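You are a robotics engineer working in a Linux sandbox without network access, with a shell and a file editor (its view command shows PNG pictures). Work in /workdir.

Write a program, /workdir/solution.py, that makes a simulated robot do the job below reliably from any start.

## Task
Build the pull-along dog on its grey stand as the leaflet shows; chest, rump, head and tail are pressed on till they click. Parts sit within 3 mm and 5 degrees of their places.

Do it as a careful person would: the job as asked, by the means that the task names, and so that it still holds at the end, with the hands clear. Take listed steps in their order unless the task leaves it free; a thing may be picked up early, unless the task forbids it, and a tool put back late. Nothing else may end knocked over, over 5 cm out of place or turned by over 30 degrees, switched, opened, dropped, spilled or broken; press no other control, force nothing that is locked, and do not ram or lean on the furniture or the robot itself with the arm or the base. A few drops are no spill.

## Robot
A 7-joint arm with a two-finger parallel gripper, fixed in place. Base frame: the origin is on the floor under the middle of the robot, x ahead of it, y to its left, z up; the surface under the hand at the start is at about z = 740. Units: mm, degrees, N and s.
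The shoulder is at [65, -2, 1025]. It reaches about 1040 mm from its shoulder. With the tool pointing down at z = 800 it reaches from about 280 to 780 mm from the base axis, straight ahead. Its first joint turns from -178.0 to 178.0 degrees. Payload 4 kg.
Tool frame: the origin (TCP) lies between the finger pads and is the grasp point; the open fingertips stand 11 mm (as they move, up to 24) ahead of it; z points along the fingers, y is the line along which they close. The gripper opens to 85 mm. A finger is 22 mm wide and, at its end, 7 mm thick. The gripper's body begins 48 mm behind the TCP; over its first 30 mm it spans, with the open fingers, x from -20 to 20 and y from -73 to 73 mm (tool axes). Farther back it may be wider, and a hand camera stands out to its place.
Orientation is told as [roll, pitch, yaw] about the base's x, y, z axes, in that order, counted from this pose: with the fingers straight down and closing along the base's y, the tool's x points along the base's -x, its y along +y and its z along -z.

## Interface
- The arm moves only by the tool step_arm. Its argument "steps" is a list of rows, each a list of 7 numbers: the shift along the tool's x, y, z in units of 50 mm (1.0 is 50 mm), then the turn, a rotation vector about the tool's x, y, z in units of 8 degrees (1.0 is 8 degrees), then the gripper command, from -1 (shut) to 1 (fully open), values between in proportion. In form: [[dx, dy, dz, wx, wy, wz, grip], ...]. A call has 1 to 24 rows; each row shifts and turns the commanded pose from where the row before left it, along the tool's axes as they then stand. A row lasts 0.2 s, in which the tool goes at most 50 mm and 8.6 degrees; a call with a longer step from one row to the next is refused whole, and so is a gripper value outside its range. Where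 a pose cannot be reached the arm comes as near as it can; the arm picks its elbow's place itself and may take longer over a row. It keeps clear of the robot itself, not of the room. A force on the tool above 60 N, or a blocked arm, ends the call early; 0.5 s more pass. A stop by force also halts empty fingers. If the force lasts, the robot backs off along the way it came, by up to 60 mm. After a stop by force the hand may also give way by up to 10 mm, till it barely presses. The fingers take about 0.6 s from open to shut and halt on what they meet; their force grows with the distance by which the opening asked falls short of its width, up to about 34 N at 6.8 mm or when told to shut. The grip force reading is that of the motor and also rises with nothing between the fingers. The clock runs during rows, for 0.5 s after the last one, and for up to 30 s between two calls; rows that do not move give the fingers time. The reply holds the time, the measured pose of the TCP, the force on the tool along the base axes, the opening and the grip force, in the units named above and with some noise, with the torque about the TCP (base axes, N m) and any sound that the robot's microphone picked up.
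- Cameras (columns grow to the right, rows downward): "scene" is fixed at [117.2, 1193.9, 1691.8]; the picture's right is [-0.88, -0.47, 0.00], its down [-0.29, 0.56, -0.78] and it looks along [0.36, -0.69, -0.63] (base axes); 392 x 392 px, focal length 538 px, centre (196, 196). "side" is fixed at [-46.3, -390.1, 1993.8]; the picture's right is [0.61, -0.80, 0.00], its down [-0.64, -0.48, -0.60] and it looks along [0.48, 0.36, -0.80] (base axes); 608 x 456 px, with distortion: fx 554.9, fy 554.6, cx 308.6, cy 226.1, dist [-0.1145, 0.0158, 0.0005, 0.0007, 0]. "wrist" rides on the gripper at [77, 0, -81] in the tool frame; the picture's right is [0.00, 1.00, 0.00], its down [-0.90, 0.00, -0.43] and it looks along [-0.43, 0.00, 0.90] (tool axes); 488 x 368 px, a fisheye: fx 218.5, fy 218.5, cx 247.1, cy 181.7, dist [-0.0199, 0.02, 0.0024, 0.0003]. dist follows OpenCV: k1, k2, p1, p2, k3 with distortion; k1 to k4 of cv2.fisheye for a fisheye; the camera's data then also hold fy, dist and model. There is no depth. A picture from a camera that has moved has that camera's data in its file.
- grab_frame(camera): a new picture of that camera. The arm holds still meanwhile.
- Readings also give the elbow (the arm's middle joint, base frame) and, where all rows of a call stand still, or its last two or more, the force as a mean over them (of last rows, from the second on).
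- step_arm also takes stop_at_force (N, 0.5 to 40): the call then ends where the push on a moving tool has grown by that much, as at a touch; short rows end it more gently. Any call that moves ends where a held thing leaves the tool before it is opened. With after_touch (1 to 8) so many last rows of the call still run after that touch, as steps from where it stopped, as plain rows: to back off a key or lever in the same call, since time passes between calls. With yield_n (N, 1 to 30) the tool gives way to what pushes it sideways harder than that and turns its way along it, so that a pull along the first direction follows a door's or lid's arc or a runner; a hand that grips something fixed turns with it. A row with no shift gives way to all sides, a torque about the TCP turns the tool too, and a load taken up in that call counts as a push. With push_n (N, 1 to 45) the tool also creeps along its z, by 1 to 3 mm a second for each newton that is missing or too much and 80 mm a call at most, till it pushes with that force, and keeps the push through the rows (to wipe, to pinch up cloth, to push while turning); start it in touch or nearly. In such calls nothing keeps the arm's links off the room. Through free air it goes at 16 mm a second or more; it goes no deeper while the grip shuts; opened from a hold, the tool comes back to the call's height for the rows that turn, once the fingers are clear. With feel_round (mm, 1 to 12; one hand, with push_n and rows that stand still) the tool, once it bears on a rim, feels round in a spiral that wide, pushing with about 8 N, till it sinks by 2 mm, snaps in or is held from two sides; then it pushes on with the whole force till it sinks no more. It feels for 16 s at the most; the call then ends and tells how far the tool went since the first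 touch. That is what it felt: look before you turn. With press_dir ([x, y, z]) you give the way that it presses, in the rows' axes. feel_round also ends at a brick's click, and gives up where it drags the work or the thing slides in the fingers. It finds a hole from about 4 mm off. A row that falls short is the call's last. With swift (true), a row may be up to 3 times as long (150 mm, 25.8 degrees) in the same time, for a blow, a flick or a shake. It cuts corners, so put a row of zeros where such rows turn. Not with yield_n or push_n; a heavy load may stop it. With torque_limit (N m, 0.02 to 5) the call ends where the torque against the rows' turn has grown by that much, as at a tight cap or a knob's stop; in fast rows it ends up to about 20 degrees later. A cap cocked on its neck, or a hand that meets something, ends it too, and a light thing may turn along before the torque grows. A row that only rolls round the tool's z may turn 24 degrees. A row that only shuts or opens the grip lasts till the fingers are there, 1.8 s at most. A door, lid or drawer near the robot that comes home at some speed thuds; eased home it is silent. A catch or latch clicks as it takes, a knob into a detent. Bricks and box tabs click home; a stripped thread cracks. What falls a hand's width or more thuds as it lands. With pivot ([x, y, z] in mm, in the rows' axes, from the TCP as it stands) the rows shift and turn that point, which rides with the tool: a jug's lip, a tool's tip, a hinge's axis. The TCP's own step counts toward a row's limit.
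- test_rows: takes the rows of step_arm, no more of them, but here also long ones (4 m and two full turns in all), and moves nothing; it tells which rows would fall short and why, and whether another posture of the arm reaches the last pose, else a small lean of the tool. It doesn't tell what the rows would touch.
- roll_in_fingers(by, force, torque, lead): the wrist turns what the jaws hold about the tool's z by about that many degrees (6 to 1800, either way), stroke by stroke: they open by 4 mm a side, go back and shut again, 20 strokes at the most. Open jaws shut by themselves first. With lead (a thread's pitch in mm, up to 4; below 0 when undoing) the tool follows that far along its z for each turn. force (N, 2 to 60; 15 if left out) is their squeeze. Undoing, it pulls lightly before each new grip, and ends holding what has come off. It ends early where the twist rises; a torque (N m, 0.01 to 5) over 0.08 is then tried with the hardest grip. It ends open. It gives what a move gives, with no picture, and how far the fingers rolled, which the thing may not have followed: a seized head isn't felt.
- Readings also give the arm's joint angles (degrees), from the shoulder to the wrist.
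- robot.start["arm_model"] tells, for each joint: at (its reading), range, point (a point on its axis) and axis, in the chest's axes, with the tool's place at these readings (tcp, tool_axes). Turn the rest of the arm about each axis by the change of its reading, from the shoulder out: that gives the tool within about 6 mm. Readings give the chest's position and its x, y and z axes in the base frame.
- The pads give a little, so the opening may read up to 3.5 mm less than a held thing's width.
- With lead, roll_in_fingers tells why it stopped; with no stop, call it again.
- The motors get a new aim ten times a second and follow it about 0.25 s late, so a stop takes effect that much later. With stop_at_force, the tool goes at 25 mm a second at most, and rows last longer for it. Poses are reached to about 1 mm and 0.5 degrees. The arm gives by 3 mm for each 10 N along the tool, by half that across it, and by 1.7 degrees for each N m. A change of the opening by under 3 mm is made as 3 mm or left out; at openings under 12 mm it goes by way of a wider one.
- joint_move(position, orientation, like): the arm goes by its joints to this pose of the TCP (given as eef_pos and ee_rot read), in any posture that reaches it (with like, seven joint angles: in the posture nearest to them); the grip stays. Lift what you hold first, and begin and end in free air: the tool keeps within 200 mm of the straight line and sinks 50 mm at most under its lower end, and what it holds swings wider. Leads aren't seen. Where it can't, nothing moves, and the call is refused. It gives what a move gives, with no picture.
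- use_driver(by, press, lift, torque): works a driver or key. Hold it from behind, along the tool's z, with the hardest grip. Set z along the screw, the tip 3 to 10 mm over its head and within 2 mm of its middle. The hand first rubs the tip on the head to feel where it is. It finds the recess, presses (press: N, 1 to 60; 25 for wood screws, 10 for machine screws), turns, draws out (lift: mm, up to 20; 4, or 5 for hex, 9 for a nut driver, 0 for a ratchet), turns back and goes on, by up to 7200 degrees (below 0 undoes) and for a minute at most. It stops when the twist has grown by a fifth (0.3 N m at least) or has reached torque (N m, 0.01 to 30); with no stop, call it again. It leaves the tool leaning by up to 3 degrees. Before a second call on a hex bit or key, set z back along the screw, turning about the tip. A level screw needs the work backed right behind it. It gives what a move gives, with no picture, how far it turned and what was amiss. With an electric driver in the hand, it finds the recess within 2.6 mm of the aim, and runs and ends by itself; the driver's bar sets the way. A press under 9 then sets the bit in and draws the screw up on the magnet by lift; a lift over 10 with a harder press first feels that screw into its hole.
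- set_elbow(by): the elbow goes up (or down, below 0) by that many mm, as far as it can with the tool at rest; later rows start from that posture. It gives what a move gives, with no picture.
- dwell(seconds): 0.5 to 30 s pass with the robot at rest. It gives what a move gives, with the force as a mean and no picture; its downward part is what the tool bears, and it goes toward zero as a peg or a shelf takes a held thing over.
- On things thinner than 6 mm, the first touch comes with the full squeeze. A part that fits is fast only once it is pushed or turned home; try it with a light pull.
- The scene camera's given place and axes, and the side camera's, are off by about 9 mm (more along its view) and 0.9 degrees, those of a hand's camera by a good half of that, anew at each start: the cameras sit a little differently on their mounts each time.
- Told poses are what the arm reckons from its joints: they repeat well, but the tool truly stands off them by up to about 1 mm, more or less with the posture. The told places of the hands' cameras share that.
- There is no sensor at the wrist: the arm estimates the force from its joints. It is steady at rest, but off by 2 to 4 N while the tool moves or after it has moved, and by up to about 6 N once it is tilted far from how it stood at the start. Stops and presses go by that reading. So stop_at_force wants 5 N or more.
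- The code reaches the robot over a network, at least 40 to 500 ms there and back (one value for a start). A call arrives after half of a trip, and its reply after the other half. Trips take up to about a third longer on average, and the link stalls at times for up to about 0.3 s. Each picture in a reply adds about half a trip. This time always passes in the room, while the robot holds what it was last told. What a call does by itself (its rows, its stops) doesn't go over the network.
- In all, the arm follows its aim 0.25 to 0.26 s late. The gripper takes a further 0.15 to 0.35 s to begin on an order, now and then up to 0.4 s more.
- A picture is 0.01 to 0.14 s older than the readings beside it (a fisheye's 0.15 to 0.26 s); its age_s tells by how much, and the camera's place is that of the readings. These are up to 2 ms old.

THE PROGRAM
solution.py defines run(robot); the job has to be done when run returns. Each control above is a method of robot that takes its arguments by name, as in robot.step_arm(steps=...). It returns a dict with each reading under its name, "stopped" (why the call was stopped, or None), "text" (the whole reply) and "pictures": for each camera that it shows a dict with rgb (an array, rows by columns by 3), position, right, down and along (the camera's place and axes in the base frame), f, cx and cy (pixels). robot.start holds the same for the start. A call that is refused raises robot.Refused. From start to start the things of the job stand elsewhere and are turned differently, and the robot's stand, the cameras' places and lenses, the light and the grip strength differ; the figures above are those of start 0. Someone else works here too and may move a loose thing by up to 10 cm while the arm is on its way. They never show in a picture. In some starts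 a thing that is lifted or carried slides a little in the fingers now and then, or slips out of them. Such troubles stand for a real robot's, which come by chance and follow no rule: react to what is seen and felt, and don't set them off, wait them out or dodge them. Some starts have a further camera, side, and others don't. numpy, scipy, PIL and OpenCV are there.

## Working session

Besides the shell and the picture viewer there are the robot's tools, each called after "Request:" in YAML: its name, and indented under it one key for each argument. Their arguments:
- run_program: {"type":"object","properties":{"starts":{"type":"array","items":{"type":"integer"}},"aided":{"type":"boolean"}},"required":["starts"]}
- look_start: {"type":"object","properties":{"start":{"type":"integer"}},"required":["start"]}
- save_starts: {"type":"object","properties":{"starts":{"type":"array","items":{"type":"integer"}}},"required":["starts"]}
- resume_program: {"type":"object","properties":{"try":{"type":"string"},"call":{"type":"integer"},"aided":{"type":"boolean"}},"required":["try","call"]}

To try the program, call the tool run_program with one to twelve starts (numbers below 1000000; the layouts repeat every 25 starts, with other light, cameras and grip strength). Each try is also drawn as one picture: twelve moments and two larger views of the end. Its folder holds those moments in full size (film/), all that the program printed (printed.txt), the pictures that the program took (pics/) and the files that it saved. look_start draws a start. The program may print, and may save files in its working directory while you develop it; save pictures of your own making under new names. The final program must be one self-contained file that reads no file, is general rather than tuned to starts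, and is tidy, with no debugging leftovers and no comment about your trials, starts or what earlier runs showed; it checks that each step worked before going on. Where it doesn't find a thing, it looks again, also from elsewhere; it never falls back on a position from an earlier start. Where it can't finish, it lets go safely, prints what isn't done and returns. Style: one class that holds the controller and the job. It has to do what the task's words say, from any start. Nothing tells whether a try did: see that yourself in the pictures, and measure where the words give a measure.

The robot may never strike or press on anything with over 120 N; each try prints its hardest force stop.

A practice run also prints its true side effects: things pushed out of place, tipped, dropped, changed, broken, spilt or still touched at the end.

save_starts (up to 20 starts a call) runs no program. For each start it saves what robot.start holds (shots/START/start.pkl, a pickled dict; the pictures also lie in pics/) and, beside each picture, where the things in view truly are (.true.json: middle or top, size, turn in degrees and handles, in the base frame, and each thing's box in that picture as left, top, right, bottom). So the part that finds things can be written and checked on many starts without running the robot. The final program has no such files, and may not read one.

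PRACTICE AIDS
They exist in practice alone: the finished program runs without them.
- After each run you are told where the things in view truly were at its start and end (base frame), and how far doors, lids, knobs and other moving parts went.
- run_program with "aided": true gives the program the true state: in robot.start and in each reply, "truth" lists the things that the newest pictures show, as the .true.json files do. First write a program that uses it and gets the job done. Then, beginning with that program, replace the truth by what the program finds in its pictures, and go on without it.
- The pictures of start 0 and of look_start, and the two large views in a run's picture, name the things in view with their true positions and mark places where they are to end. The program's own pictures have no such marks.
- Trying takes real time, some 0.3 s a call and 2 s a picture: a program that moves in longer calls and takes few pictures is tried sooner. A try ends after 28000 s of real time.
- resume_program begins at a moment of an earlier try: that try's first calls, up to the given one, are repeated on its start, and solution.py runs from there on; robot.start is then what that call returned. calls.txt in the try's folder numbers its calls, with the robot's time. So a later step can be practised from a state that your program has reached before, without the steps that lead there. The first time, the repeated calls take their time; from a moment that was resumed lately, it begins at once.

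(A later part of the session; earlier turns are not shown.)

```bash
cd /workdir; cat > dev/mont.py <<'E'
import pickle,numpy as np,cv2
ims=[]
for s in range(40):
    d=pickle.load(open(f'shots/{s}/start.pkl','rb'))
    P=d['pictures']
    w=P['wrist']
    print(s,[(k,P[k]['rgb'].shape[:2],P[k]['f'],P[k].get('model')) for k in P], np.round(P['scene']['position']), np.round(w['position']-d['eef_pos']),np.round(w['along'],2))
    if s<12: ims.append(cv2.resize(P['scene']['rgb'],(392,392)))
M=np.vstack([np.hstack(ims[i:i+4]) for i in range(0,12,4)])
cv2.imwrite('dev/m.png',M[...,::-1])
E
python3 dev/mont.py
```

```text
0 [('scene', (392, 392), 538.5, None), ('wrist', (368, 488), 218.5, 'fisheye'), ('side', (456, 608), 554.9, 'radial')] [ 117. 1194. 1692.] [-76.  -1.  81.] [ 0.43 -0.   -0.9 ]
1 [('scene', (392, 392), 330.6, None), ('wrist', (368, 488), 218.5, 'fisheye'), ('side', (456, 608), 554.9, 'radial')] [ 209.  766. 1347.] [-78.  -0.  82.] [ 0.43  0.   -0.9 ]
2 [('scene', (392, 392), 538.5, None), ('wrist', (368, 488), 218.5, 'fisheye'), ('side', (456, 608), 498.1, 'radial')] [ 110. -800. 1782.] [-76.  -0.  82.] [ 0.43  0.   -0.9 ]
3 [('scene', (392, 392), 386.6, None), ('wrist', (368, 488), 218.5, 'fisheye'), ('side', (456, 608), 554.9, 'radial')] [ 348.  712. 1557.] [-78.   0.  82.] [ 0.43 -0.   -0.9 ]
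4 [('scene', (392, 392), 424.8, None), ('wrist', (368, 488), 218.5, 'fisheye'), ('side', (456, 608), 554.9, 'radial')] [ 366.  867. 1520.] [-77.   1.  81.] [ 0.43 -0.   -0.9 ]
5 [('scene', (392, 392), 374.7, None), ('wrist', (368, 488), 218.5, 'fisheye'), ('side', (456, 608), 554.9, 'radial')] [ 181.  697. 1688.] [-76.  -0.  82.] [ 0.43  0.   -0.9 ]
6 [('scene', (392, 392), 538.5, None), ('wrist', (368, 488), 218.5, 'fisheye'), ('side', (456, 608), 514.6, 'radial')] [ -245. -1177.  1935.] [-77.   1.  82.] [ 0.43 -0.   -0.9 ]
7 [('scene', (392, 392), 538.5, None), ('wrist', (368, 488), 218.5, 'fisheye'), ('side', (456, 608), 527.7, 'radial')] [-157. -875. 2252.] [-77.   0.  81.] [ 0.43  0.   -0.9 ]
8 [('scene', (392, 392), 353.9, None), ('wrist', (368, 488), 218.5, 'fisheye'), ('side', (456, 608), 554.9, 'radial')] [ 489.  706. 1513.] [-76.   1.  81.] [ 0.43 -0.   -0.9 ]
9 [('scene', (392, 392), 538.5, None), ('wrist', (368, 488), 218.5, 'fisheye'), ('side', (456, 608), 554.9, 'radial')] [-276.  790. 1676.] [-78.   0.  82.] [ 0.43 -0.   -0.9 ]
10 [('scene', (392, 392), 377.4, None), ('wrist', (368, 488), 218.5, 'fisheye'), ('side', (456, 608), 554.9, 'radial')] [ 207.  782. 1566.] [-76.   0.  82.] [ 0.43 -0.   -0.9 ]
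11 [('scene', (392, 392), 368.8, None), ('wrist', (368, 488), 218.5, 'fisheye'), ('side', (456, 608), 445.3, 'radial')] [ 261.  478. 1644.] [-78.   0.  82.] [ 0.43 -0.   -0.9 ]
12 [('scene', (392, 392), 420.2, None), ('wrist', (368, 488), 218.5, 'fisheye'), ('side', (456, 608), 554.9, 'radial')] [ -46.  369. 1613.] [-76.  -0.  82.] [ 0.43 -0.   -0.9 ]
13 [('scene', (392, 392), 437.1, None), ('wrist', (368, 488), 218.5, 'fisheye'), ('side', (456, 608), 445.9, 'radial')] [ -85. -422. 1448.] [-76.  -0.  82.] [ 0.43 -0.   -0.9 ]
14 [('scene', (392, 392), 430.7, None), ('wrist', (368, 488), 218.5, 'fisheye'), ('side', (456, 608), 554.9, 'radial')] [ 277.  623. 1581.] [-78.   0.  82.] [ 0.43 -0.   -0.9 ]
15 [('scene', (392, 392), 351.9, None), ('wrist', (368, 488), 218.5, 'fisheye'), ('side', (456, 608), 554.9, 'radial')] [  56. -706. 1401.] [-77.   0.  81.] [ 0.43  0.   -0.9 ]
16 [('scene', (392, 392), 538.5, None), ('wrist', (368, 488), 218.5, 'fisheye'), ('side', (456, 608), 393.9, 'radial')] [  -2. -666. 1711.] [-76.   0.  82.] [ 0.43 -0.   -0.9 ]
17 [('scene', (392, 392), 538.5, None), ('wrist', (368, 488), 218.5, 'fisheye'), ('side', (456, 608), 554.9, 'radial')] [  68.  846. 1813.] [-77.   1.  82.] [ 0.43 -0.   -0.9 ]
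18 [('scene', (392, 392), 538.5, None), ('wrist', (368, 488), 218.5, 'fisheye'), ('side', (456, 608), 554.9, 'radial')] [ -53. -772. 1743.] [-78.   0.  82.] [ 0.43  0.   -0.9 ]
19 [('scene', (392, 392), 505.1, None), ('wrist', (368, 488), 218.5, 'fisheye'), ('side', (456, 608), 554.9, 'radial')] [   41. -1128.  1520.] [-77.   0.  82.] [ 0.43  0.   -0.9 ]
20 [('scene', (392, 392), 379.2, None), ('wrist', (368, 488), 218.5, 'fisheye'), ('side', (456, 608), 480.5, 'radial')] [ 398.  705. 1547.] [-76.   0.  81.] [ 0.43 -0.   -0.9 ]
21 [('scene', (392, 392), 357.9, None), ('wrist', (368, 488), 218.5, 'fisheye'), ('side', (456, 608), 554.9, 'radial')] [  83.  588. 1577.] [-76.   0.  82.] [ 0.43  0.   -0.9 ]
22 [('scene', (392, 392), 362.5, None), ('wrist', (368, 488), 218.5, 'fisheye'), ('side', (456, 608), 554.9, 'radial')] [ 253.  615. 1388.] [-76.   0.  82.] [ 0.43 -0.   -0.9 ]
23 [('scene', (392, 392), 538.5, None), ('wrist', (368, 488), 218.5, 'fisheye'), ('side', (456, 608), 458.2, 'radial')] [  81. -904. 1668.] [-77.  -0.  81.] [ 0.43 -0.   -0.9 ]
24 [('scene', (392, 392), 403.2, None), ('wrist', (368, 488), 218.5, 'fisheye'), ('side', (456, 608), 554.9, 'radial')] [  84.  617. 1654.] [-76.   0.  82.] [ 0.43 -0.   -0.9 ]
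25 [('scene', (392, 392), 409.3, None), ('wrist', (368, 488), 218.5, 'fisheye'), ('side', (456, 608), 554.9, 'radial')] [ 358.  884. 1594.] [-77.   0.  82.] [ 0.43  0.   -0.9 ]
26 [('scene', (392, 392), 488.5, None), ('wrist', (368, 488), 218.5, 'fisheye'), ('side', (456, 608), 517.4, 'radial')] [ 180. 1075. 1520.] [-78.   0.  82.] [ 0.43 -0.   -0.9 ]
27 [('scene', (392, 392), 393.5, None), ('wrist', (368, 488), 218.5, 'fisheye'), ('side', (456, 608), 433.8, 'radial')] [ 253.  834. 1453.] [-77.  -1.  82.] [ 0.43  0.   -0.9 ]
28 [('scene', (392, 392), 379.9, None), ('wrist', (368, 488), 218.5, 'fisheye'), ('side', (456, 608), 554.9, 'radial')] [ 255.  642. 1590.] [-76.  -0.  82.] [ 0.43 -0.   -0.9 ]
29 [('scene', (392, 392), 538.5, None), ('wrist', (368, 488), 218.5, 'fisheye'), ('side', (456, 608), 554.9, 'radial')] [ 137. 1020. 1796.] [-77.   0.  82.] [ 0.43 -0.   -0.9 ]
30 [('scene', (392, 392), 538.5, None), ('wrist', (368, 488), 218.5, 'fisheye'), ('side', (456, 608), 411.3, 'radial')] [ 258. -678. 1866.] [-77.   0.  81.] [ 0.43  0.   -0.9 ]
31 [('scene', (392, 392), 440.0, None), ('wrist', (368, 488), 218.5, 'fisheye'), ('side', (456, 608), 554.9, 'radial')] [-181. -886. 1624.] [-76.   0.  82.] [ 0.43 -0.   -0.9 ]
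32 [('scene', (392, 392), 404.4, None), ('wrist', (368, 488), 218.5, 'fisheye'), ('side', (456, 608), 554.9, 'radial')] [   4. -540. 1549.] [-77.   0.  82.] [ 0.43 -0.   -0.9 ]
33 [('scene', (392, 392), 322.2, None), ('wrist', (368, 488), 218.5, 'fisheye'), ('side', (456, 608), 514.6, 'radial')] [ 320.  777. 1372.] [-77.  -0.  82.] [ 0.43 -0.   -0.9 ]
34 [('scene', (392, 392), 432.4, None), ('wrist', (368, 488), 218.5, 'fisheye'), ('side', (456, 608), 408.5, 'radial')] [ 106. -438. 1588.] [-77.  -1.  81.] [ 0.43  0.   -0.9 ]
35 [('scene', (392, 392), 421.0, None), ('wrist', (368, 488), 218.5, 'fisheye'), ('side', (456, 608), 554.9, 'radial')] [-170. -656. 1662.] [-76.  -0.  82.] [ 0.43  0.   -0.9 ]
36 [('scene', (392, 392), 538.5, None), ('wrist', (368, 488), 218.5, 'fisheye'), ('side', (456, 608), 497.5, 'radial')] [-181. -724. 2281.] [-77.   0.  81.] [ 0.43  0.   -0.9 ]
37 [('scene', (392, 392), 353.5, None), ('wrist', (368, 488), 218.5, 'fisheye'), ('side', (456, 608), 554.9, 'radial')] [ 375. -588. 1670.] [-77.   0.  82.] [ 0.43 -0.   -0.9 ]
38 [('scene', (392, 392), 347.4, None), ('wrist', (368, 488), 218.5, 'fisheye'), ('side', (456, 608), 554.9, 'radial')] [ 470.  860. 1440.] [-78.  -0.  82.] [ 0.43  0.   -0.9 ]
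39 [('scene', (392, 392), 377.2, None), ('wrist', (368, 488), 218.5, 'fisheye'), ('side', (456, 608), 554.9, 'radial')] [  17. -609. 1602.] [-77.  -0.  82.] [ 0.43 -0.   -0.9 ]
```

View /workdir/dev/m.png

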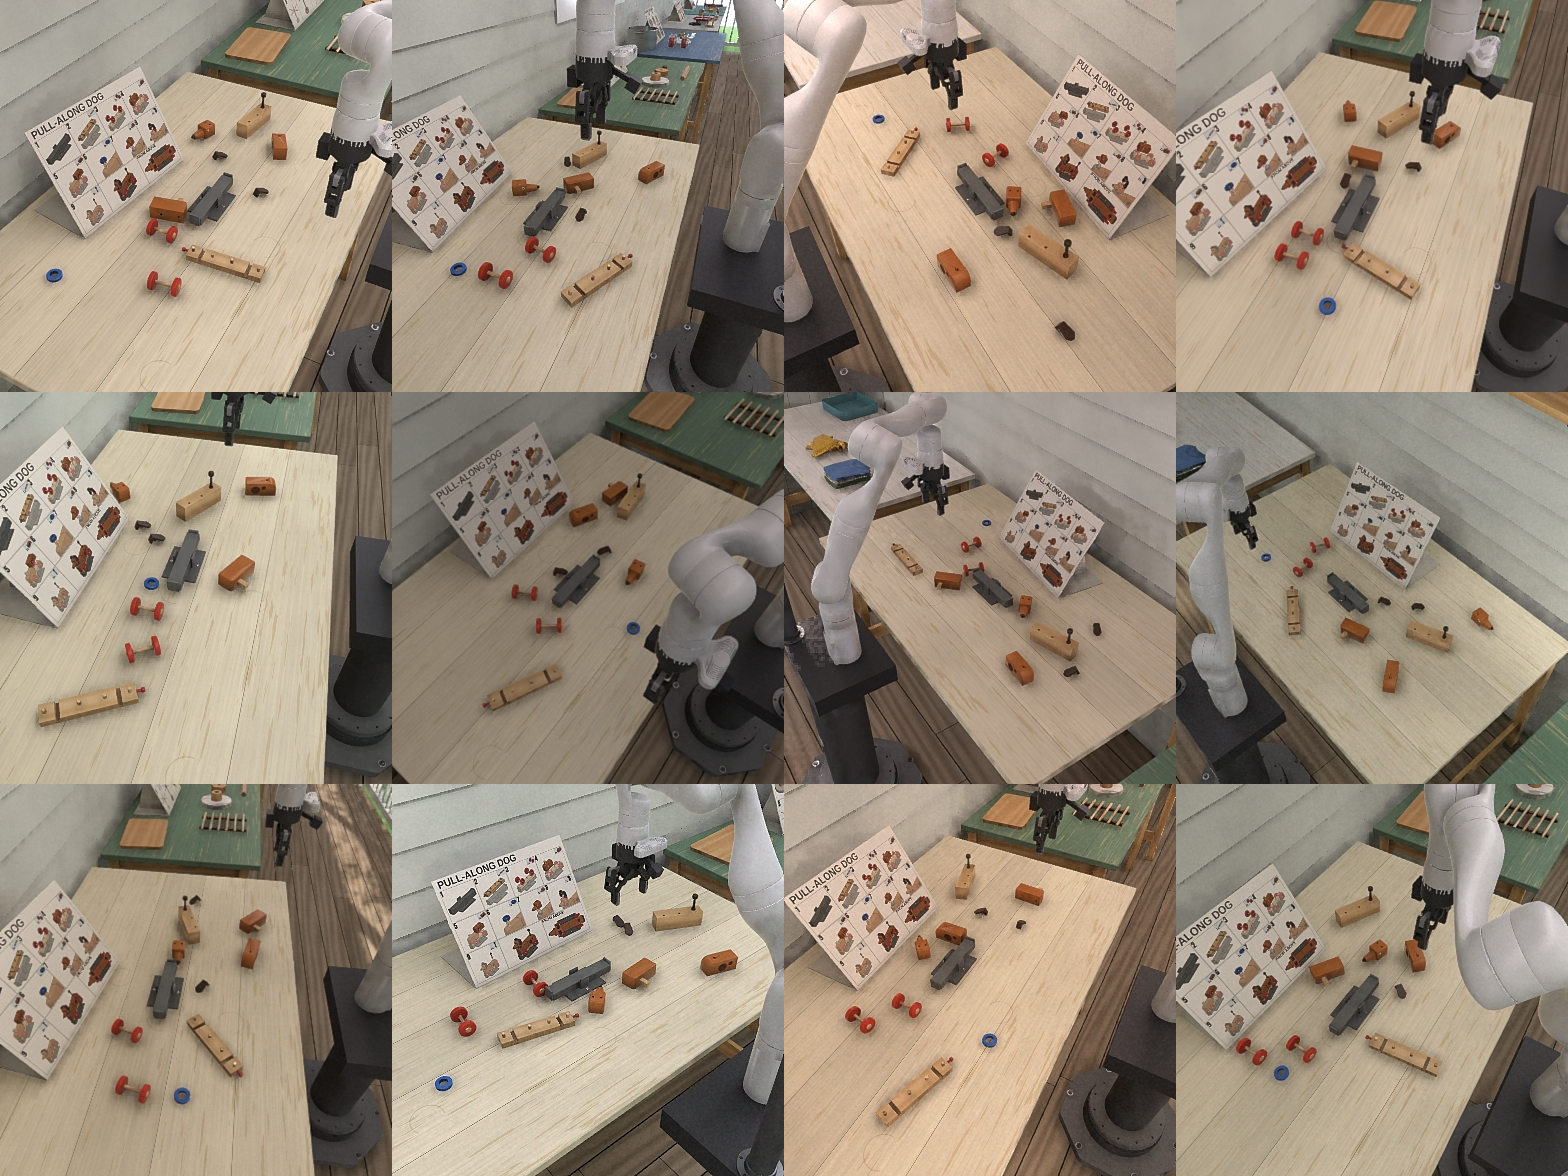

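```bash
cd /workdir; cat > dev/base.py <<'E'
import numpy as np, cv2, pickle, time
from scipy.spatial.transform import Rotation as Rot
R0=np.diag([-1.,1.,-1.])
def ori(roll=0,pitch=0,yaw=0):
    return Rot.from_euler('xyz',[roll,pitch,yaw],degrees=True).as_matrix()@R0
class Arm:
    def __init__(s,robot):
        s.r=robot; s.grip=1.0; s.take(robot.start); s.n=0; s.shots=[]
    def take(s,o):
        s.o=o
        if 'eef_pos' in o:
            s.p=np.array(o['eef_pos'],float); s.R=ori(*o['ee_rot'])
        return o
    def rows(s,p,R,v=45.,w=8.):
        p=np.array(p,float)
        rv=Rot.from_matrix(s.R.T@R).as_rotvec()
        n=int(max(1,np.ceil(np.linalg.norm(p-s.p)/v),np.ceil(np.degrees(np.linalg.norm(rv))/w)))
        out=[];Rc=s.R.copy();dR=Rot.from_rotvec(rv/n).as_matrix()
        for i in range(n):
            out.append([*map(float,Rc.T@(p-s.p)/n/50),*map(float,np.degrees(rv)/n/8),s.grip]);Rc=Rc@dR
        return out
    def go(s,p,R=None,v=45.,w=8.,**k):
        R=s.R if R is None else R
        while True:
            rows=s.rows(p,R,v,w)
            o=s.take(s.r.step_arm(steps=rows[:24],**k))
            if len(rows)<=24 or o['stopped']: break
        print('go',np.round(p,1),'->',s.p,o['ee_rot'],'F',o['force'],'gap',o['finger_gap'],o['stopped'],np.round(o['joint angles']))
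        return o
    def shot(s,tag,cam='wrist'):
        o=s.r.grab_frame(camera=cam)
        p=dict(o['pictures'][cam]); p.update(tag=tag,tcp=s.p.copy(),R=s.R.copy(),truth=o.get('truth'),gap=s.o['finger_gap'])
        s.shots.append(p); pickle.dump(s.shots,open('shots.pkl','wb'))
        return o
E
cat dev/base.py > solution.py; cat >> solution.py <<'E'
def run(robot):
    a=Arm(robot)
    print(robot.start.get('truth'))
    print([x for x in dir(robot) if not x.startswith('_')])
    o=a.go([560,117,1060],ori(0,-30,0)); print(o['text'],o.keys(),o['pictures'].keys())
    o=a.shot('all'); print(o['text'],o.keys())
    for (x,z) in ((800,1020),(765,950),(730,880)):
        for y in (270,170,70,-30):
            a.go([x,y,z],ori(0,-38,0)); robot.dwell(seconds=0.5); a.shot('leaf')
    a.go([600,100,1000],ori())
E
```

```text
(no output)
```

Request:
run_program:
  starts: [9]
  aided: true

```text
start 9: the program ran to its end; ended at 59 s after 39 calls; force stops 0; side effects: none; picture: runs/004_start9/film.png
truly, at the start (base frame, mm): toy chassis middle [521.0, 280.0, 755.0], turned 75.0 degrees; pair of toy wheels middle [656.0, 199.0, 762.0], turned -96.0 degrees; pair of toy wheels middle [649.0, 421.0, 762.0], turned -98.0 degrees; toy collar middle [518.0, 545.0, 745.0], turned 156.0 degrees; toy ear middle [751.0, -184.0, 746.0], turned -101.0 degrees; toy ear middle [700.0, -177.0, 746.0], turned -117.0 degrees; toy dog chest middle [500.0, -48.0, 760.0], turned -83.0 degrees; spotted toy rump middle [405.0, -251.0, 762.0], turned 72.0 degrees; toy dog head middle [509.0, 103.0, 761.0], turned 131.0 degrees; toy tail middle [610.0, -366.0, 811.0], turned -116.0 degrees; pull-along dog leaflet middle [861.0, 117.0, 873.0], turned -88.0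 degrees; peg block middle [632.0, -321.0, 765.0], turned -116.0 degrees
truly, at the end (base frame, mm): toy chassis middle [521.0, 280.0, 755.0], turned 75.0 degrees; pair of toy wheels middle [656.0, 199.0, 762.0], turned -96.0 degrees; pair of toy wheels middle [649.0, 421.0, 762.0], turned -98.0 degrees; toy collar middle [518.0, 545.0, 745.0], turned 156.0 degrees; toy ear middle [751.0, -184.0, 746.0], turned -101.0 degrees; toy ear middle [700.0, -177.0, 746.0], turned -117.0 degrees; toy dog chest middle [500.0, -48.0, 760.0], turned -83.0 degrees; spotted toy rump middle [405.0, -251.0, 762.0], turned 72.0 degrees; toy dog head middle [509.0, 103.0, 761.0], turned 131.0 degrees; toy tail middle [610.0, -366.0, 811.0], turned -116.0 degrees; pull-along dog leaflet middle [861.0, 117.0, 873.0], turned -88.0 degrees
7.0, 1060.1]
ee_rot: [0.0, -30.0, -0.1]
force: [-0.2, 0.4, 0.8]
ft_torque: [-0.07, 0.02, 0.17]
finger_gap: 85.2
gripper_force: 0.0
joint angles: [74.6, 18.1, 73.3, 102.6, -20.5, 43.0, -175.4]
elbow: [105.9, 129.1, 1422.8]
joints allow a turn about the tool's z of: [40.0, -360.0]
chest position: [0.1, 0.2, 1024.8]
chest axes: [[1.0, 0.0001, 0.0], [-0.0001, 1.0, 0.0], [0.0, 0.0, 1.0]] dict_keys(['stopped', 'text', 't', 'eef_pos', 'ee_rot', 'force', 'ft_torque', 'finger_gap', 'gripper_force', 'joint angles', 'elbow', "joints allow a turn about the tool's z of", 'chest position', 'chest axes', 'truth', 'pictures']) dict_keys([])
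taken dict_keys(['stopped', 'text', 'taken', 'truth', 'pictures'])
go [ 800  270 1020] -> [ 799.8  269.9 1020.8] [0.1, -38.1, 0.1] F [-1.9, 0.2, 0.2] gap 85.2 None [  52.   62.   82.   56.  -65.   62. -175.]
go [ 800  170 1020] -> [ 799.8  171.4 1019.1] [0.0, -38.1, 0.1] F [-0.4, -1.1, 2.7] gap 85.2 None [  48.   57.   79.   67.  -69.   58. -160.]
go [ 800   70 1020] -> [ 800.1   69.7 1019.1] [-0.3, -37.8, 0.0] F [-1.2, -0.9, 0.3] gap 85.2 None [  40.   54.   76.   72.  -71.   57. -147.]
go [ 800  -30 1020] -> [ 799.4  -30.4 1021.2] [0.3, -38.0, -0.2] F [1.1, -0.4, 0.1] gap 85.2 None [  29.   52.   74.   73.  -75.   59. -135.]
go [765 270 950] -> [765.  271.8 948.7] [0.2, -38.0, -0.2] F [0.3, -1.2, 0.5] gap 85.2 None [  59.   64.   79.   72.  -69.   51. -168.]
go [765 170 950] -> [765.4 168.3 951.4] [-0.1, -38.0, 0.0] F [-0.8, -0.4, 0.6] gap 85.2 None [  53.   58.   76.   82.  -74.   48. -150.]
go [765  70 950] -> [765.5  70.8 950.1] [-0.1, -38.0, 0.1] F [-0.9, 0.1, 1.0] gap 85.2 None [  44.   54.   72.   87.  -79.   48. -134.]
go [765 -30 950] -> [764.4 -30.2 949.8] [-0.1, -38.0, 0.1] F [-1.4, -0.6, 0.3] gap 85.2 None [  33.   53.   70.   88.  -83.   51. -122.]
go [730 270 880] -> [730.6 267.7 881.1] [-0.1, -37.9, 0.1] F [-0.2, 0.2, 0.6] gap 85.2 None [  63.   65.   74.   84.  -76.   42. -159.]
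go [730 170 880] -> [729.4 171.9 878.4] [0.2, -38.3, -0.1] F [0.7, -2.0, 0.4] gap 85.2 None [  56.   60.   70.   94.  -86.   39. -137.]
go [730  70 880] -> [729.9  70.7 880.7] [0.2, -37.7, 0.0] F [0.0, -0.9, 0.8] gap 85.2 None [  46.   56.   68.   98.  -92.   42. -120.]
go [730 -30 880] -> [730.1 -31.1 880.1] [-0.4, -38.0, 0.3] F [-0.6, -0.5, 0.9] gap 85.2 None [  34.   56.   67.   99.  -97.   47. -106.]
go [ 600  100 1000] -> [ 600.1  100.2 1000.2] [0.1, -0.4, -0.4] F [0.1, -1.8, -0.7] gap 85.2 None [  44.   52.   82.   68.  -52.   97. -156.]
```

```bash
cd /workdir; ls runs/004_start9 runs/004_start9/pics; head -c 3500 runs/004_start9/printed.txt; head -8 runs/004_start9/calls.txt | cut -c1-200; cat > dev/sheet.py <<'E'
import pickle,sys,numpy as np,cv2
S=pickle.load(open(sys.argv[1]+'/shots.pkl','rb'))
idx=eval(sys.argv[2]) if len(sys.argv)>2 else range(len(S))
nc=int(sys.argv[3]) if len(sys.argv)>3 else 3
sc=float(sys.argv[4]) if len(sys.argv)>4 else 1
crop=eval(sys.argv[5]) if len(sys.argv)>5 else None
ims=[]
for i in idx:
    im=S[i]['rgb']
    if crop: im=im[crop[1]:crop[3],crop[0]:crop[2]]
    im=cv2.resize(im,None,fx=sc,fy=sc,interpolation=cv2.INTER_CUBIC).copy()
    cv2.putText(im,f"{i} {S[i]['tag']}",(4,16),0,0.5,(255,255,0),1); ims.append(im)
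while len(ims)%nc: ims.append(ims[0]*0)
cv2.imwrite('dev/m.png',np.vstack([np.hstack(ims[i:i+nc]) for i in range(0,len(ims),nc)])[...,::-1])
E
python3 dev/sheet.py runs/004_start9 "[0,2,6,10]" 2 1.5
```

```text
runs/004_start9:
calls.txt
film
film.png
pics
printed.txt
shots.pkl
solution.py

runs/004_start9/pics:
000_scene.json
000_scene.png
000_side.json
000_side.png
000_wrist.json
000_wrist.png
002_wrist.json
002_wrist.png
006_wrist.json
006_wrist.png
010_wrist.json
010_wrist.png
013_wrist.json
013_wrist.png
017_wrist.json
017_wrist.png
021_wrist.json
021_wrist.png
024_wrist.json
024_wrist.png
028_wrist.json
028_wrist.png
032_wrist.json
032_wrist.png
036_wrist.json
036_wrist.png
039_wrist.json
039_wrist.png
043_wrist.json
043_wrist.png
047_wrist.json
047_wrist.png
[{'name': 'toy chassis', 'centre': [521.0, 280.0, 755.0], 'size': [208.0, 40.0, 30.0], 'yaw': 75.0, 'tilt': 0, 'foot_top_z': [740.0, 770.0]}, {'name': 'pair of toy wheels', 'centre': [656.0, 199.0, 762.0], 'size': [44.0, 44.0, 70.0], 'yaw': -96.0, 'tilt': 90, 'foot_top_z': [737.0, 787.0]}, {'name': 'pair of toy wheels', 'centre': [649.0, 421.0, 762.0], 'size': [44.0, 44.0, 70.0], 'yaw': -98.0, 'tilt': 90, 'foot_top_z': [737.0, 787.0]}, {'name': 'toy collar', 'centre': [518.0, 545.0, 745.0], 'size': [38.0, 38.0, 10.0], 'yaw': 156.0, 'tilt': 0, 'foot_top_z': [740.0, 750.0]}, {'name': 'toy ear', 'centre': [751.0, -184.0, 746.0], 'size': [26.0, 22.0, 44.0], 'yaw': -101.0, 'tilt': 64, 'foot_top_z': [723.0, 768.0]}, {'name': 'toy ear', 'centre': [700.0, -177.0, 746.0], 'size': [26.0, 22.0, 44.0], 'yaw': -117.0, 'tilt': 62, 'foot_top_z': [726.0, 766.0]}, {'name': 'toy dog chest', 'centre': [500.0, -48.0, 760.0], 'size': [94.0, 40.0, 70.0], 'yaw': -83.0, 'tilt': 90, 'foot_top_z': [740.0, 780.0]}, {'name': 'spotted toy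 rump', 'centre': [405.0, -251.0, 762.0], 'size': [94.0, 40.0, 44.0], 'yaw': 72.0, 'tilt': 0, 'foot_top_z': [740.0, 784.0]}, {'name': 'toy dog head', 'centre': [509.0, 103.0, 761.0], 'size': [87.0, 40.0, 42.0], 'yaw': 131.0, 'tilt': 0, 'foot_top_z': [740.0, 782.0]}, {'name': 'toy tail', 'centre': [610.0, -366.0, 811.0], 'size': [18.0, 18.0, 66.0], 'yaw': -116.0, 'tilt': 0, 'foot_top_z': [778.0, 844.0]}, {'name': 'pull-along dog leaflet', 'centre': [861.0, 117.0, 873.0], 'size': [420.0, 193.0, 265.0], 'yaw': -88.0, 'tilt': 0, 'foot_top_z': [740.0, 1005.0]}, {'name': 'peg block', 'centre': [632.0, -321.0, 765.0], 'size': [150.0, 40.0, 50.0], 'yaw': -116.0, 'tilt': 0, 'foot_top_z': [740.0, 790.0]}]
['Refused', 'start']
go [ 560  117 1060] -> [ 560.   117.  1060.1] [0.0, -30.0, -0.1] F [-0.2, 0.4, 0.8] gap 85.2 None [  75.   18.   73.  103.  -20.   43. -175.]
t: 2.1
eef_pos: [560.0, 117.0, 1060.1]
ee_rot: [0.0, -30.0, -0.1]
force: [-0.2, 0.4, 0.8]
ft_torque: [-0.07, 0.02, 0.17]
finger_gap: 85.2
gripper_force: 0.0
joint angles: [74.6, 18.1, 73.3, 102.6, -20.5, 43.0, -175.4]
elbow: [105.9, 129.1, 1422.8]
joints allow a turn about the tool's z of: [40.0, -360.0]
chest position: [0.1, 0.2, 1024.8]
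chest axes: [[1.0, 0.0001, 0.0], [-0.0001, 1.0, 0.0], [0.0, 0.0, 1.0]] dict_keys(['stopped', 'text', 't', 'eef_pos', 'ee_rot', 'force', 'ft_torque', 'finger_gap', 'gripper_force', 'joint angles', 'elbow', "joints allow a turn about the tool's z of", 'chest position', 'chest axes', 'truth', 'pictures']) dict_keys([])
taken dict_keys(['stopped', 'text', 'taken', 'truth', 'pictures'])
go [ 800  270 1020] -> [ 799.8  269.9 1020.8] [0.1, -38.1, 0.1] F [-1.9, 0.2, 0.2] gap 85.2 None [  52.   62.   82.   56.  -65.   62. -175.]
go [ 800  170 1020] -> [ 799.8  171.4 1019.1] [0.0, -38.1, 0.1] F [-0.4, -1.1, 2.7] gap 85.2 None [  48.   57.   79.   67.  -69.   58. -160.]
go [ 800   70 1020] -> [ 800.1   69.7 1019.1] [-0.3, -37.8, 0.0] F [-1.2, -0.9, 0.3] gap 85.2 None [  40.   54.   76.   72.  -71.   57. -147.]
go [ 800  -30 1020] -> [ 799.4  -30.4 1021.2] [0.3, -38.0, -0.2] F [1.1, -0.4, 0.1] gap 85.2 None [  29.   52.   74.   73.  -75.   59. -135.]
go [765 270 950] -> [765.  271.8 948.7] [0.2, -38.0, -0.2] F [0.3, -1.2, 0.5] gap 85.2 None [  59.   64.   79.   72.  -69.   51. -168.]
go [765 170 950] -> [765.4 168.3 951.4] [-0.1, -38.0, 0.0] F [-0.8, -0.4, 0.6] gap 85.2 None [  53.   58.   76.   82.  -74.   48. -150.]
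go [765  70 950] -> [765.5  70.8 950.1] 1 2.1 s step_arm
2 2.6 s grab_frame
3 6.2 s step_arm
4 7.7 s dwell
5 8.2 s grab_frame
6 10.8 s step_arm
7 12.3 s dwell
8 12.9 s grab_frame
```

View /workdir/dev/m.png

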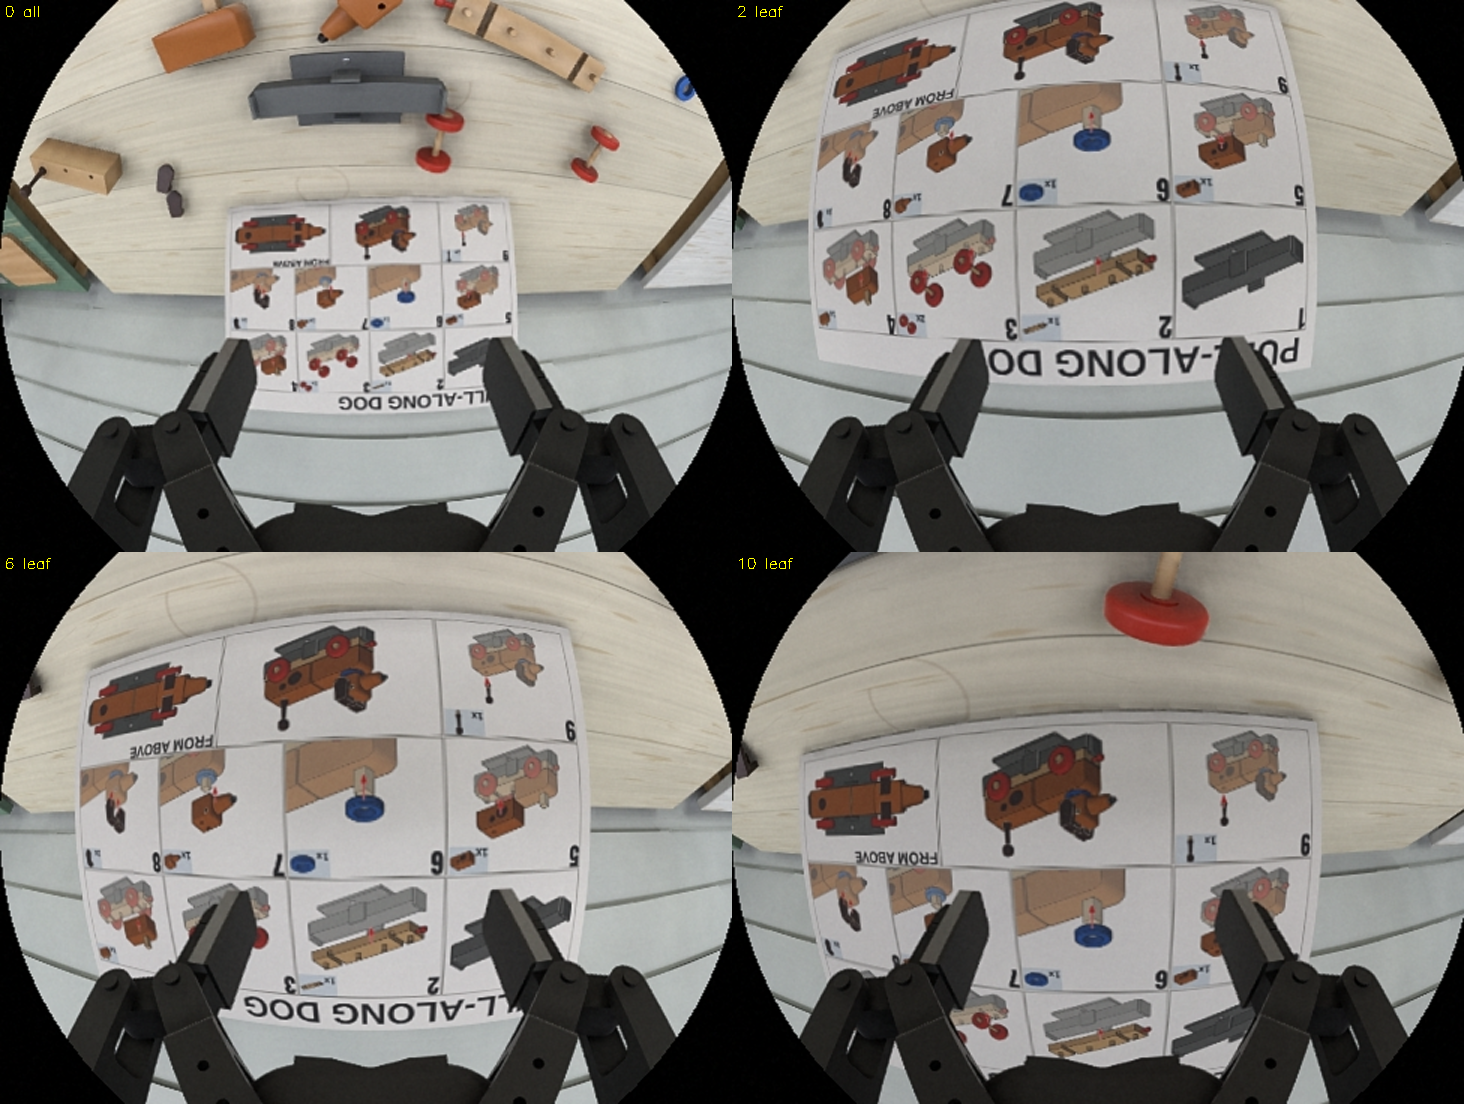

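```bash
cd /workdir; cat > dev/cam.py <<'E'
import numpy as np,cv2,pickle
def axes(c): return np.array([c['right'],c['down'],c['along']],float)
def proj(c,P):
    P=np.asarray(P,float); X=(P-c['position'])@axes(c).T
    if c.get('model')=='fisheye':
        r=np.hypot(X[...,0],X[...,1])+1e-9; th=np.arctan2(r,X[...,2]); k=c['dist']
        d=th*(1+k[0]*th**2+k[1]*th**4+k[2]*th**6+k[3]*th**8)
        return np.stack([c['f']*d*X[...,0]/r+c['cx'],c['fy']*d*X[...,1]/r+c['cy']],-1)
    x=X[...,0]/X[...,2];y=X[...,1]/X[...,2]
    if 'dist' in c:
        k=c['dist'];r2=x*x+y*y;g=1+k[0]*r2+k[1]*r2*r2
        x,y=x*g+2*k[2]*x*y+k[3]*(r2+2*x*x),y*g+k[2]*(r2+2*y*y)+2*k[3]*x*y
    return np.stack([c['f']*x+c['cx'],c.get('fy',c['f'])*y+c['cy']],-1)
def ray(c,uv):
    uv=np.asarray(uv,float); x=(uv[...,0]-c['cx'])/c['f'];y=(uv[...,1]-c['cy'])/c['fy']
    d=np.hypot(x,y)+1e-9; th=d.copy();k=c['dist']
    for _ in range(20): th=d/(1+k[0]*th**2+k[1]*th**4+k[2]*th**6+k[3]*th**8)
    return np.stack([np.sin(th)*x/d,np.sin(th)*y/d,np.cos(th)],-1)@axes(c)
def plane(c,o,u,v,w,h,s):
    a=(np.arange(int(w*s))+.5)/s-w/2;b=(np.arange(int(h*s))+.5)/s-h/2
    P=np.array(o,float)+a[None,:,None]*np.array(u,float)+b[:,None,None]*np.array(v,float)
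    q=proj(c,P).astype(np.float32)
    return cv2.remap(c['rgb'],q[...,0],q[...,1],cv2.INTER_CUBIC)
def view(c,target,width,n=400,up=(0,0,1)):
    d=np.array(target,float)-c['position'];d/=np.linalg.norm(d)
    u=np.cross(d,up)
    if np.linalg.norm(u)<0.15: u=np.cross(d,[1,0,0])
    u/=np.linalg.norm(u);v=np.cross(d,u)
    return plane(c,target,u,v,width,width,n/width)
def load(r): return pickle.load(open(r+'/shots.pkl','rb'))
def sheet(ims,nc,f='/workdir/dev/m.png'):
    ims=list(ims)
    while len(ims)%nc: ims.append(ims[0]*0)
    cv2.imwrite(f,np.vstack([np.hstack(ims[i:i+nc]) for i in range(0,len(ims),nc)])[...,::-1])
E
cat dev/base.py > solution.py; cat >> solution.py <<'E'
def run(robot):
    a=Arm(robot)
    a.go([560,117,1060],ori(0,-30,0))
    # leaflet plane
    up=np.array([np.sin(np.radians(27)),0,np.cos(np.radians(27))]); n=np.array([-up[2],0,up[0]])
    R=ori(0,-55,0)
    for h in (225,140,50):
        for y in (275,170,65,-35):
            P=np.array([770-0.035*(y-117),y,740])+up*h
            cam=P+n*125-up*22
            tcp=cam-R@np.array([77,0,-81])
            if h==50 and 100<y: tcp=tcp+up*15
            a.go(tcp,R); robot.dwell(seconds=0.5); a.shot('leaf')
    a.go([680,0,1000],ori(0,-30,0))
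E
python3 - <<'E'
import sys; sys.path.insert(0,'/workdir/dev')
from cam import *
S=load('/workdir/runs/004_start9')
def tri(obs):
    A=0;b=0
    for i,uv in obs:
        d=ray(S[i],np.array(uv)/1.5);M=np.eye(3)-np.outer(d,d);A=A+M;b=b+M@S[i]['position']
    return np.linalg.solve(A,b)
print(tri([(2,(1091-732,140)),(6,(365,808-552)),(10,(1093-732,936-552)),(0,(406,297))]))
print(tri([(2,(1020-732,75)),(6,(283,724-552)),(10,(1008-732,850-552))]))
print(tri([(2,(1165-732,326)),(6,(436,985-552))]))
E
```

```text
[829.86628834 164.74981286 869.75353687]
[803.41950572 112.37583906 820.78405683]
[885.24983561 212.53772378 975.81657238]
```

```bash
cd /workdir; sed -i 's/radians(27)/radians(28.5)/g; s/770-0.035/761-0.035/; s/(225,140,50)/(235,150,75)/; /if h==50/d' solution.py; tail -14 solution.py
```

```text
        return o
def run(robot):
    a=Arm(robot)
    a.go([560,117,1060],ori(0,-30,0))
    # leaflet plane
    up=np.array([np.sin(np.radians(28.5)),0,np.cos(np.radians(28.5))]); n=np.array([-up[2],0,up[0]])
    R=ori(0,-55,0)
    for h in (235,150,75):
        for y in (275,170,65,-35):
            P=np.array([761-0.035*(y-117),y,740])+up*h
            cam=P+n*125-up*22
            tcp=cam-R@np.array([77,0,-81])
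            a.go(tcp,R); robot.dwell(seconds=0.5); a.shot('leaf')
    a.go([680,0,1000],ori(0,-30,0))
```

Request:
run_program:
  starts: [9]
  aided: true

```text
start 9: the program ran to its end; ended at 58 s after 38 calls; force stops 0; side effects: none; picture: runs/005_start9/film.png
truly, at the start (base frame, mm): toy chassis middle [521.0, 280.0, 755.0], turned 75.0 degrees; pair of toy wheels middle [656.0, 199.0, 762.0], turned -96.0 degrees; pair of toy wheels middle [649.0, 421.0, 762.0], turned -98.0 degrees; toy collar middle [518.0, 545.0, 745.0], turned 156.0 degrees; toy ear middle [751.0, -184.0, 746.0], turned -101.0 degrees; toy ear middle [700.0, -177.0, 746.0], turned -117.0 degrees; toy dog chest middle [500.0, -48.0, 760.0], turned -83.0 degrees; spotted toy rump middle [405.0, -251.0, 762.0], turned 72.0 degrees; toy dog head middle [509.0, 103.0, 761.0], turned 131.0 degrees; toy tail middle [610.0, -366.0, 811.0], turned -116.0 degrees; pull-along dog leaflet middle [861.0, 117.0, 873.0], turned -88.0 degrees; peg block middle [632.0, -321.0, 765.0], turned -116.0 degrees
truly, at the end (base frame, mm): toy chassis middle [521.0, 280.0, 755.0], turned 75.0 degrees; pair of toy wheels middle [656.0, 199.0, 762.0], turned -96.0 degrees; pair of toy wheels middle [649.0, 421.0, 762.0], turned -98.0 degrees; toy collar middle [518.0, 545.0, 745.0], turned 156.0 degrees; toy ear middle [751.0, -184.0, 746.0], turned -101.0 degrees; toy ear middle [700.0, -177.0, 746.0], turned -117.0 degrees; toy dog chest middle [500.0, -48.0, 760.0], turned -83.0 degrees; spotted toy rump middle [405.0, -251.0, 762.0], turned 72.0 degrees; toy dog head middle [509.0, 103.0, 761.0], turned 131.0 degrees; toy tail middle [610.0, -366.0, 811.0],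 turned -116.0 degrees; pull-along dog leaflet middle [861.0, 117.0, 873.0], turned -88.0 degrees; peg block middle [632.0, -321.0, 765.0], turned -116.0 degrees
go [ 560  117 1060] -> [ 559.4  116.9 1059.4] [-0.1, -29.9, 0.2] F [-1.5, -0.1, 0.1] gap 85.2 None [  74.   18.   73.  103.  -20.   43. -175.]
go [ 857.8  275.  1003.4] -> [ 858.6  273.6 1003.8] [-0.1, -55.0, -0.2] F [-1.5, -0.9, 0.4] gap 85.2 None [  52.   61.   66.   64.  -59.   29. -174.]
go [ 861.4  170.  1003.4] -> [ 861.7  170.8 1005.2] [0.1, -55.3, 0.3] F [-0.4, -0.9, 0.2] gap 85.2 None [  42.   51.   50.   74.  -66.   19. -149.]
go [ 865.1   65.  1003.4] -> [ 864.8   66.9 1001.8] [0.3, -54.9, -0.3] F [-1.2, -0.5, 0.4] gap 85.2 None [  26.   46.   37.   79.  -76.   16. -126.]
go [ 868.6  -35.  1003.4] -> [ 868.4  -36.5 1004.2] [-0.1, -54.9, -0.2] F [0.4, 0.2, 0.9] gap 85.2 None [  12.   44.   30.   78.  -81.   19. -111.]
go [817.2 275.  928.7] -> [816.8 273.  929.6] [0.1, -54.9, -0.1] F [0.5, 1.1, 0.3] gap 85.2 None [  33.   50.    9.   77. -100.  -18. -101.]
go [820.9 170.  928.7] -> [820.5 172.6 927.6] [-0.1, -55.0, 0.2] F [-0.6, 0.7, 0.3] gap 85.2 None [  23.   46.    7.   86.  -67.  -13. -128.]
go [824.6  65.  928.7] -> [824.6  64.3 929.3] [-0.1, -55.0, 0.2] F [-0.6, 0.4, 0.6] gap 85.2 None [   2.   44.   -9.   91.  -45.  -14. -135.]
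go [828.1 -35.  928.7] -> [827.9 -35.4 928.3] [0.0, -55.0, -0.1] F [-1.3, 0.0, -0.7] gap 85.2 None [ -16.   46.  -20.   90.  -33.  -12. -135.]
go [781.4 275.  862.8] -> [781.5 276.4 862. ] [-0.1, -55.0, -0.1] F [-1.5, 0.4, 0.1] gap 85.2 None [  26.   54.   -7.   86.  -69.  -31. -128.]
go [785.1 170.  862.8] -> [785.5 169.2 863.7] [-0.1, -55.1, 0.4] F [0.1, -0.2, 0.5] gap 85.2 None [  12.   50.  -12.   95.  -47.  -29. -140.]
go [788.8  65.  862.8] -> [788.5  64.1 862.4] [-0.4, -55.1, 0.1] F [-0.6, 0.1, 0.0] gap 85.2 None [  -3.   50.  -17.  100.  -31.  -28. -146.]
go [792.3 -35.  862.8] -> [792.7 -34.1 863.1] [0.6, -55.0, -0.5] F [0.3, 0.2, -0.6] gap 85.2 None [ -19.   51.  -23.   99.  -16.  -24. -149.]
go [ 680    0 1000] -> [ 6.799e+02 -8.000e-01  9.989e+02] [0.0, -30.1, -0.1] F [0.3, -0.4, 0.6] gap 85.2 None [  15.   26.   23.   91.  -20.   36. -164.]
```

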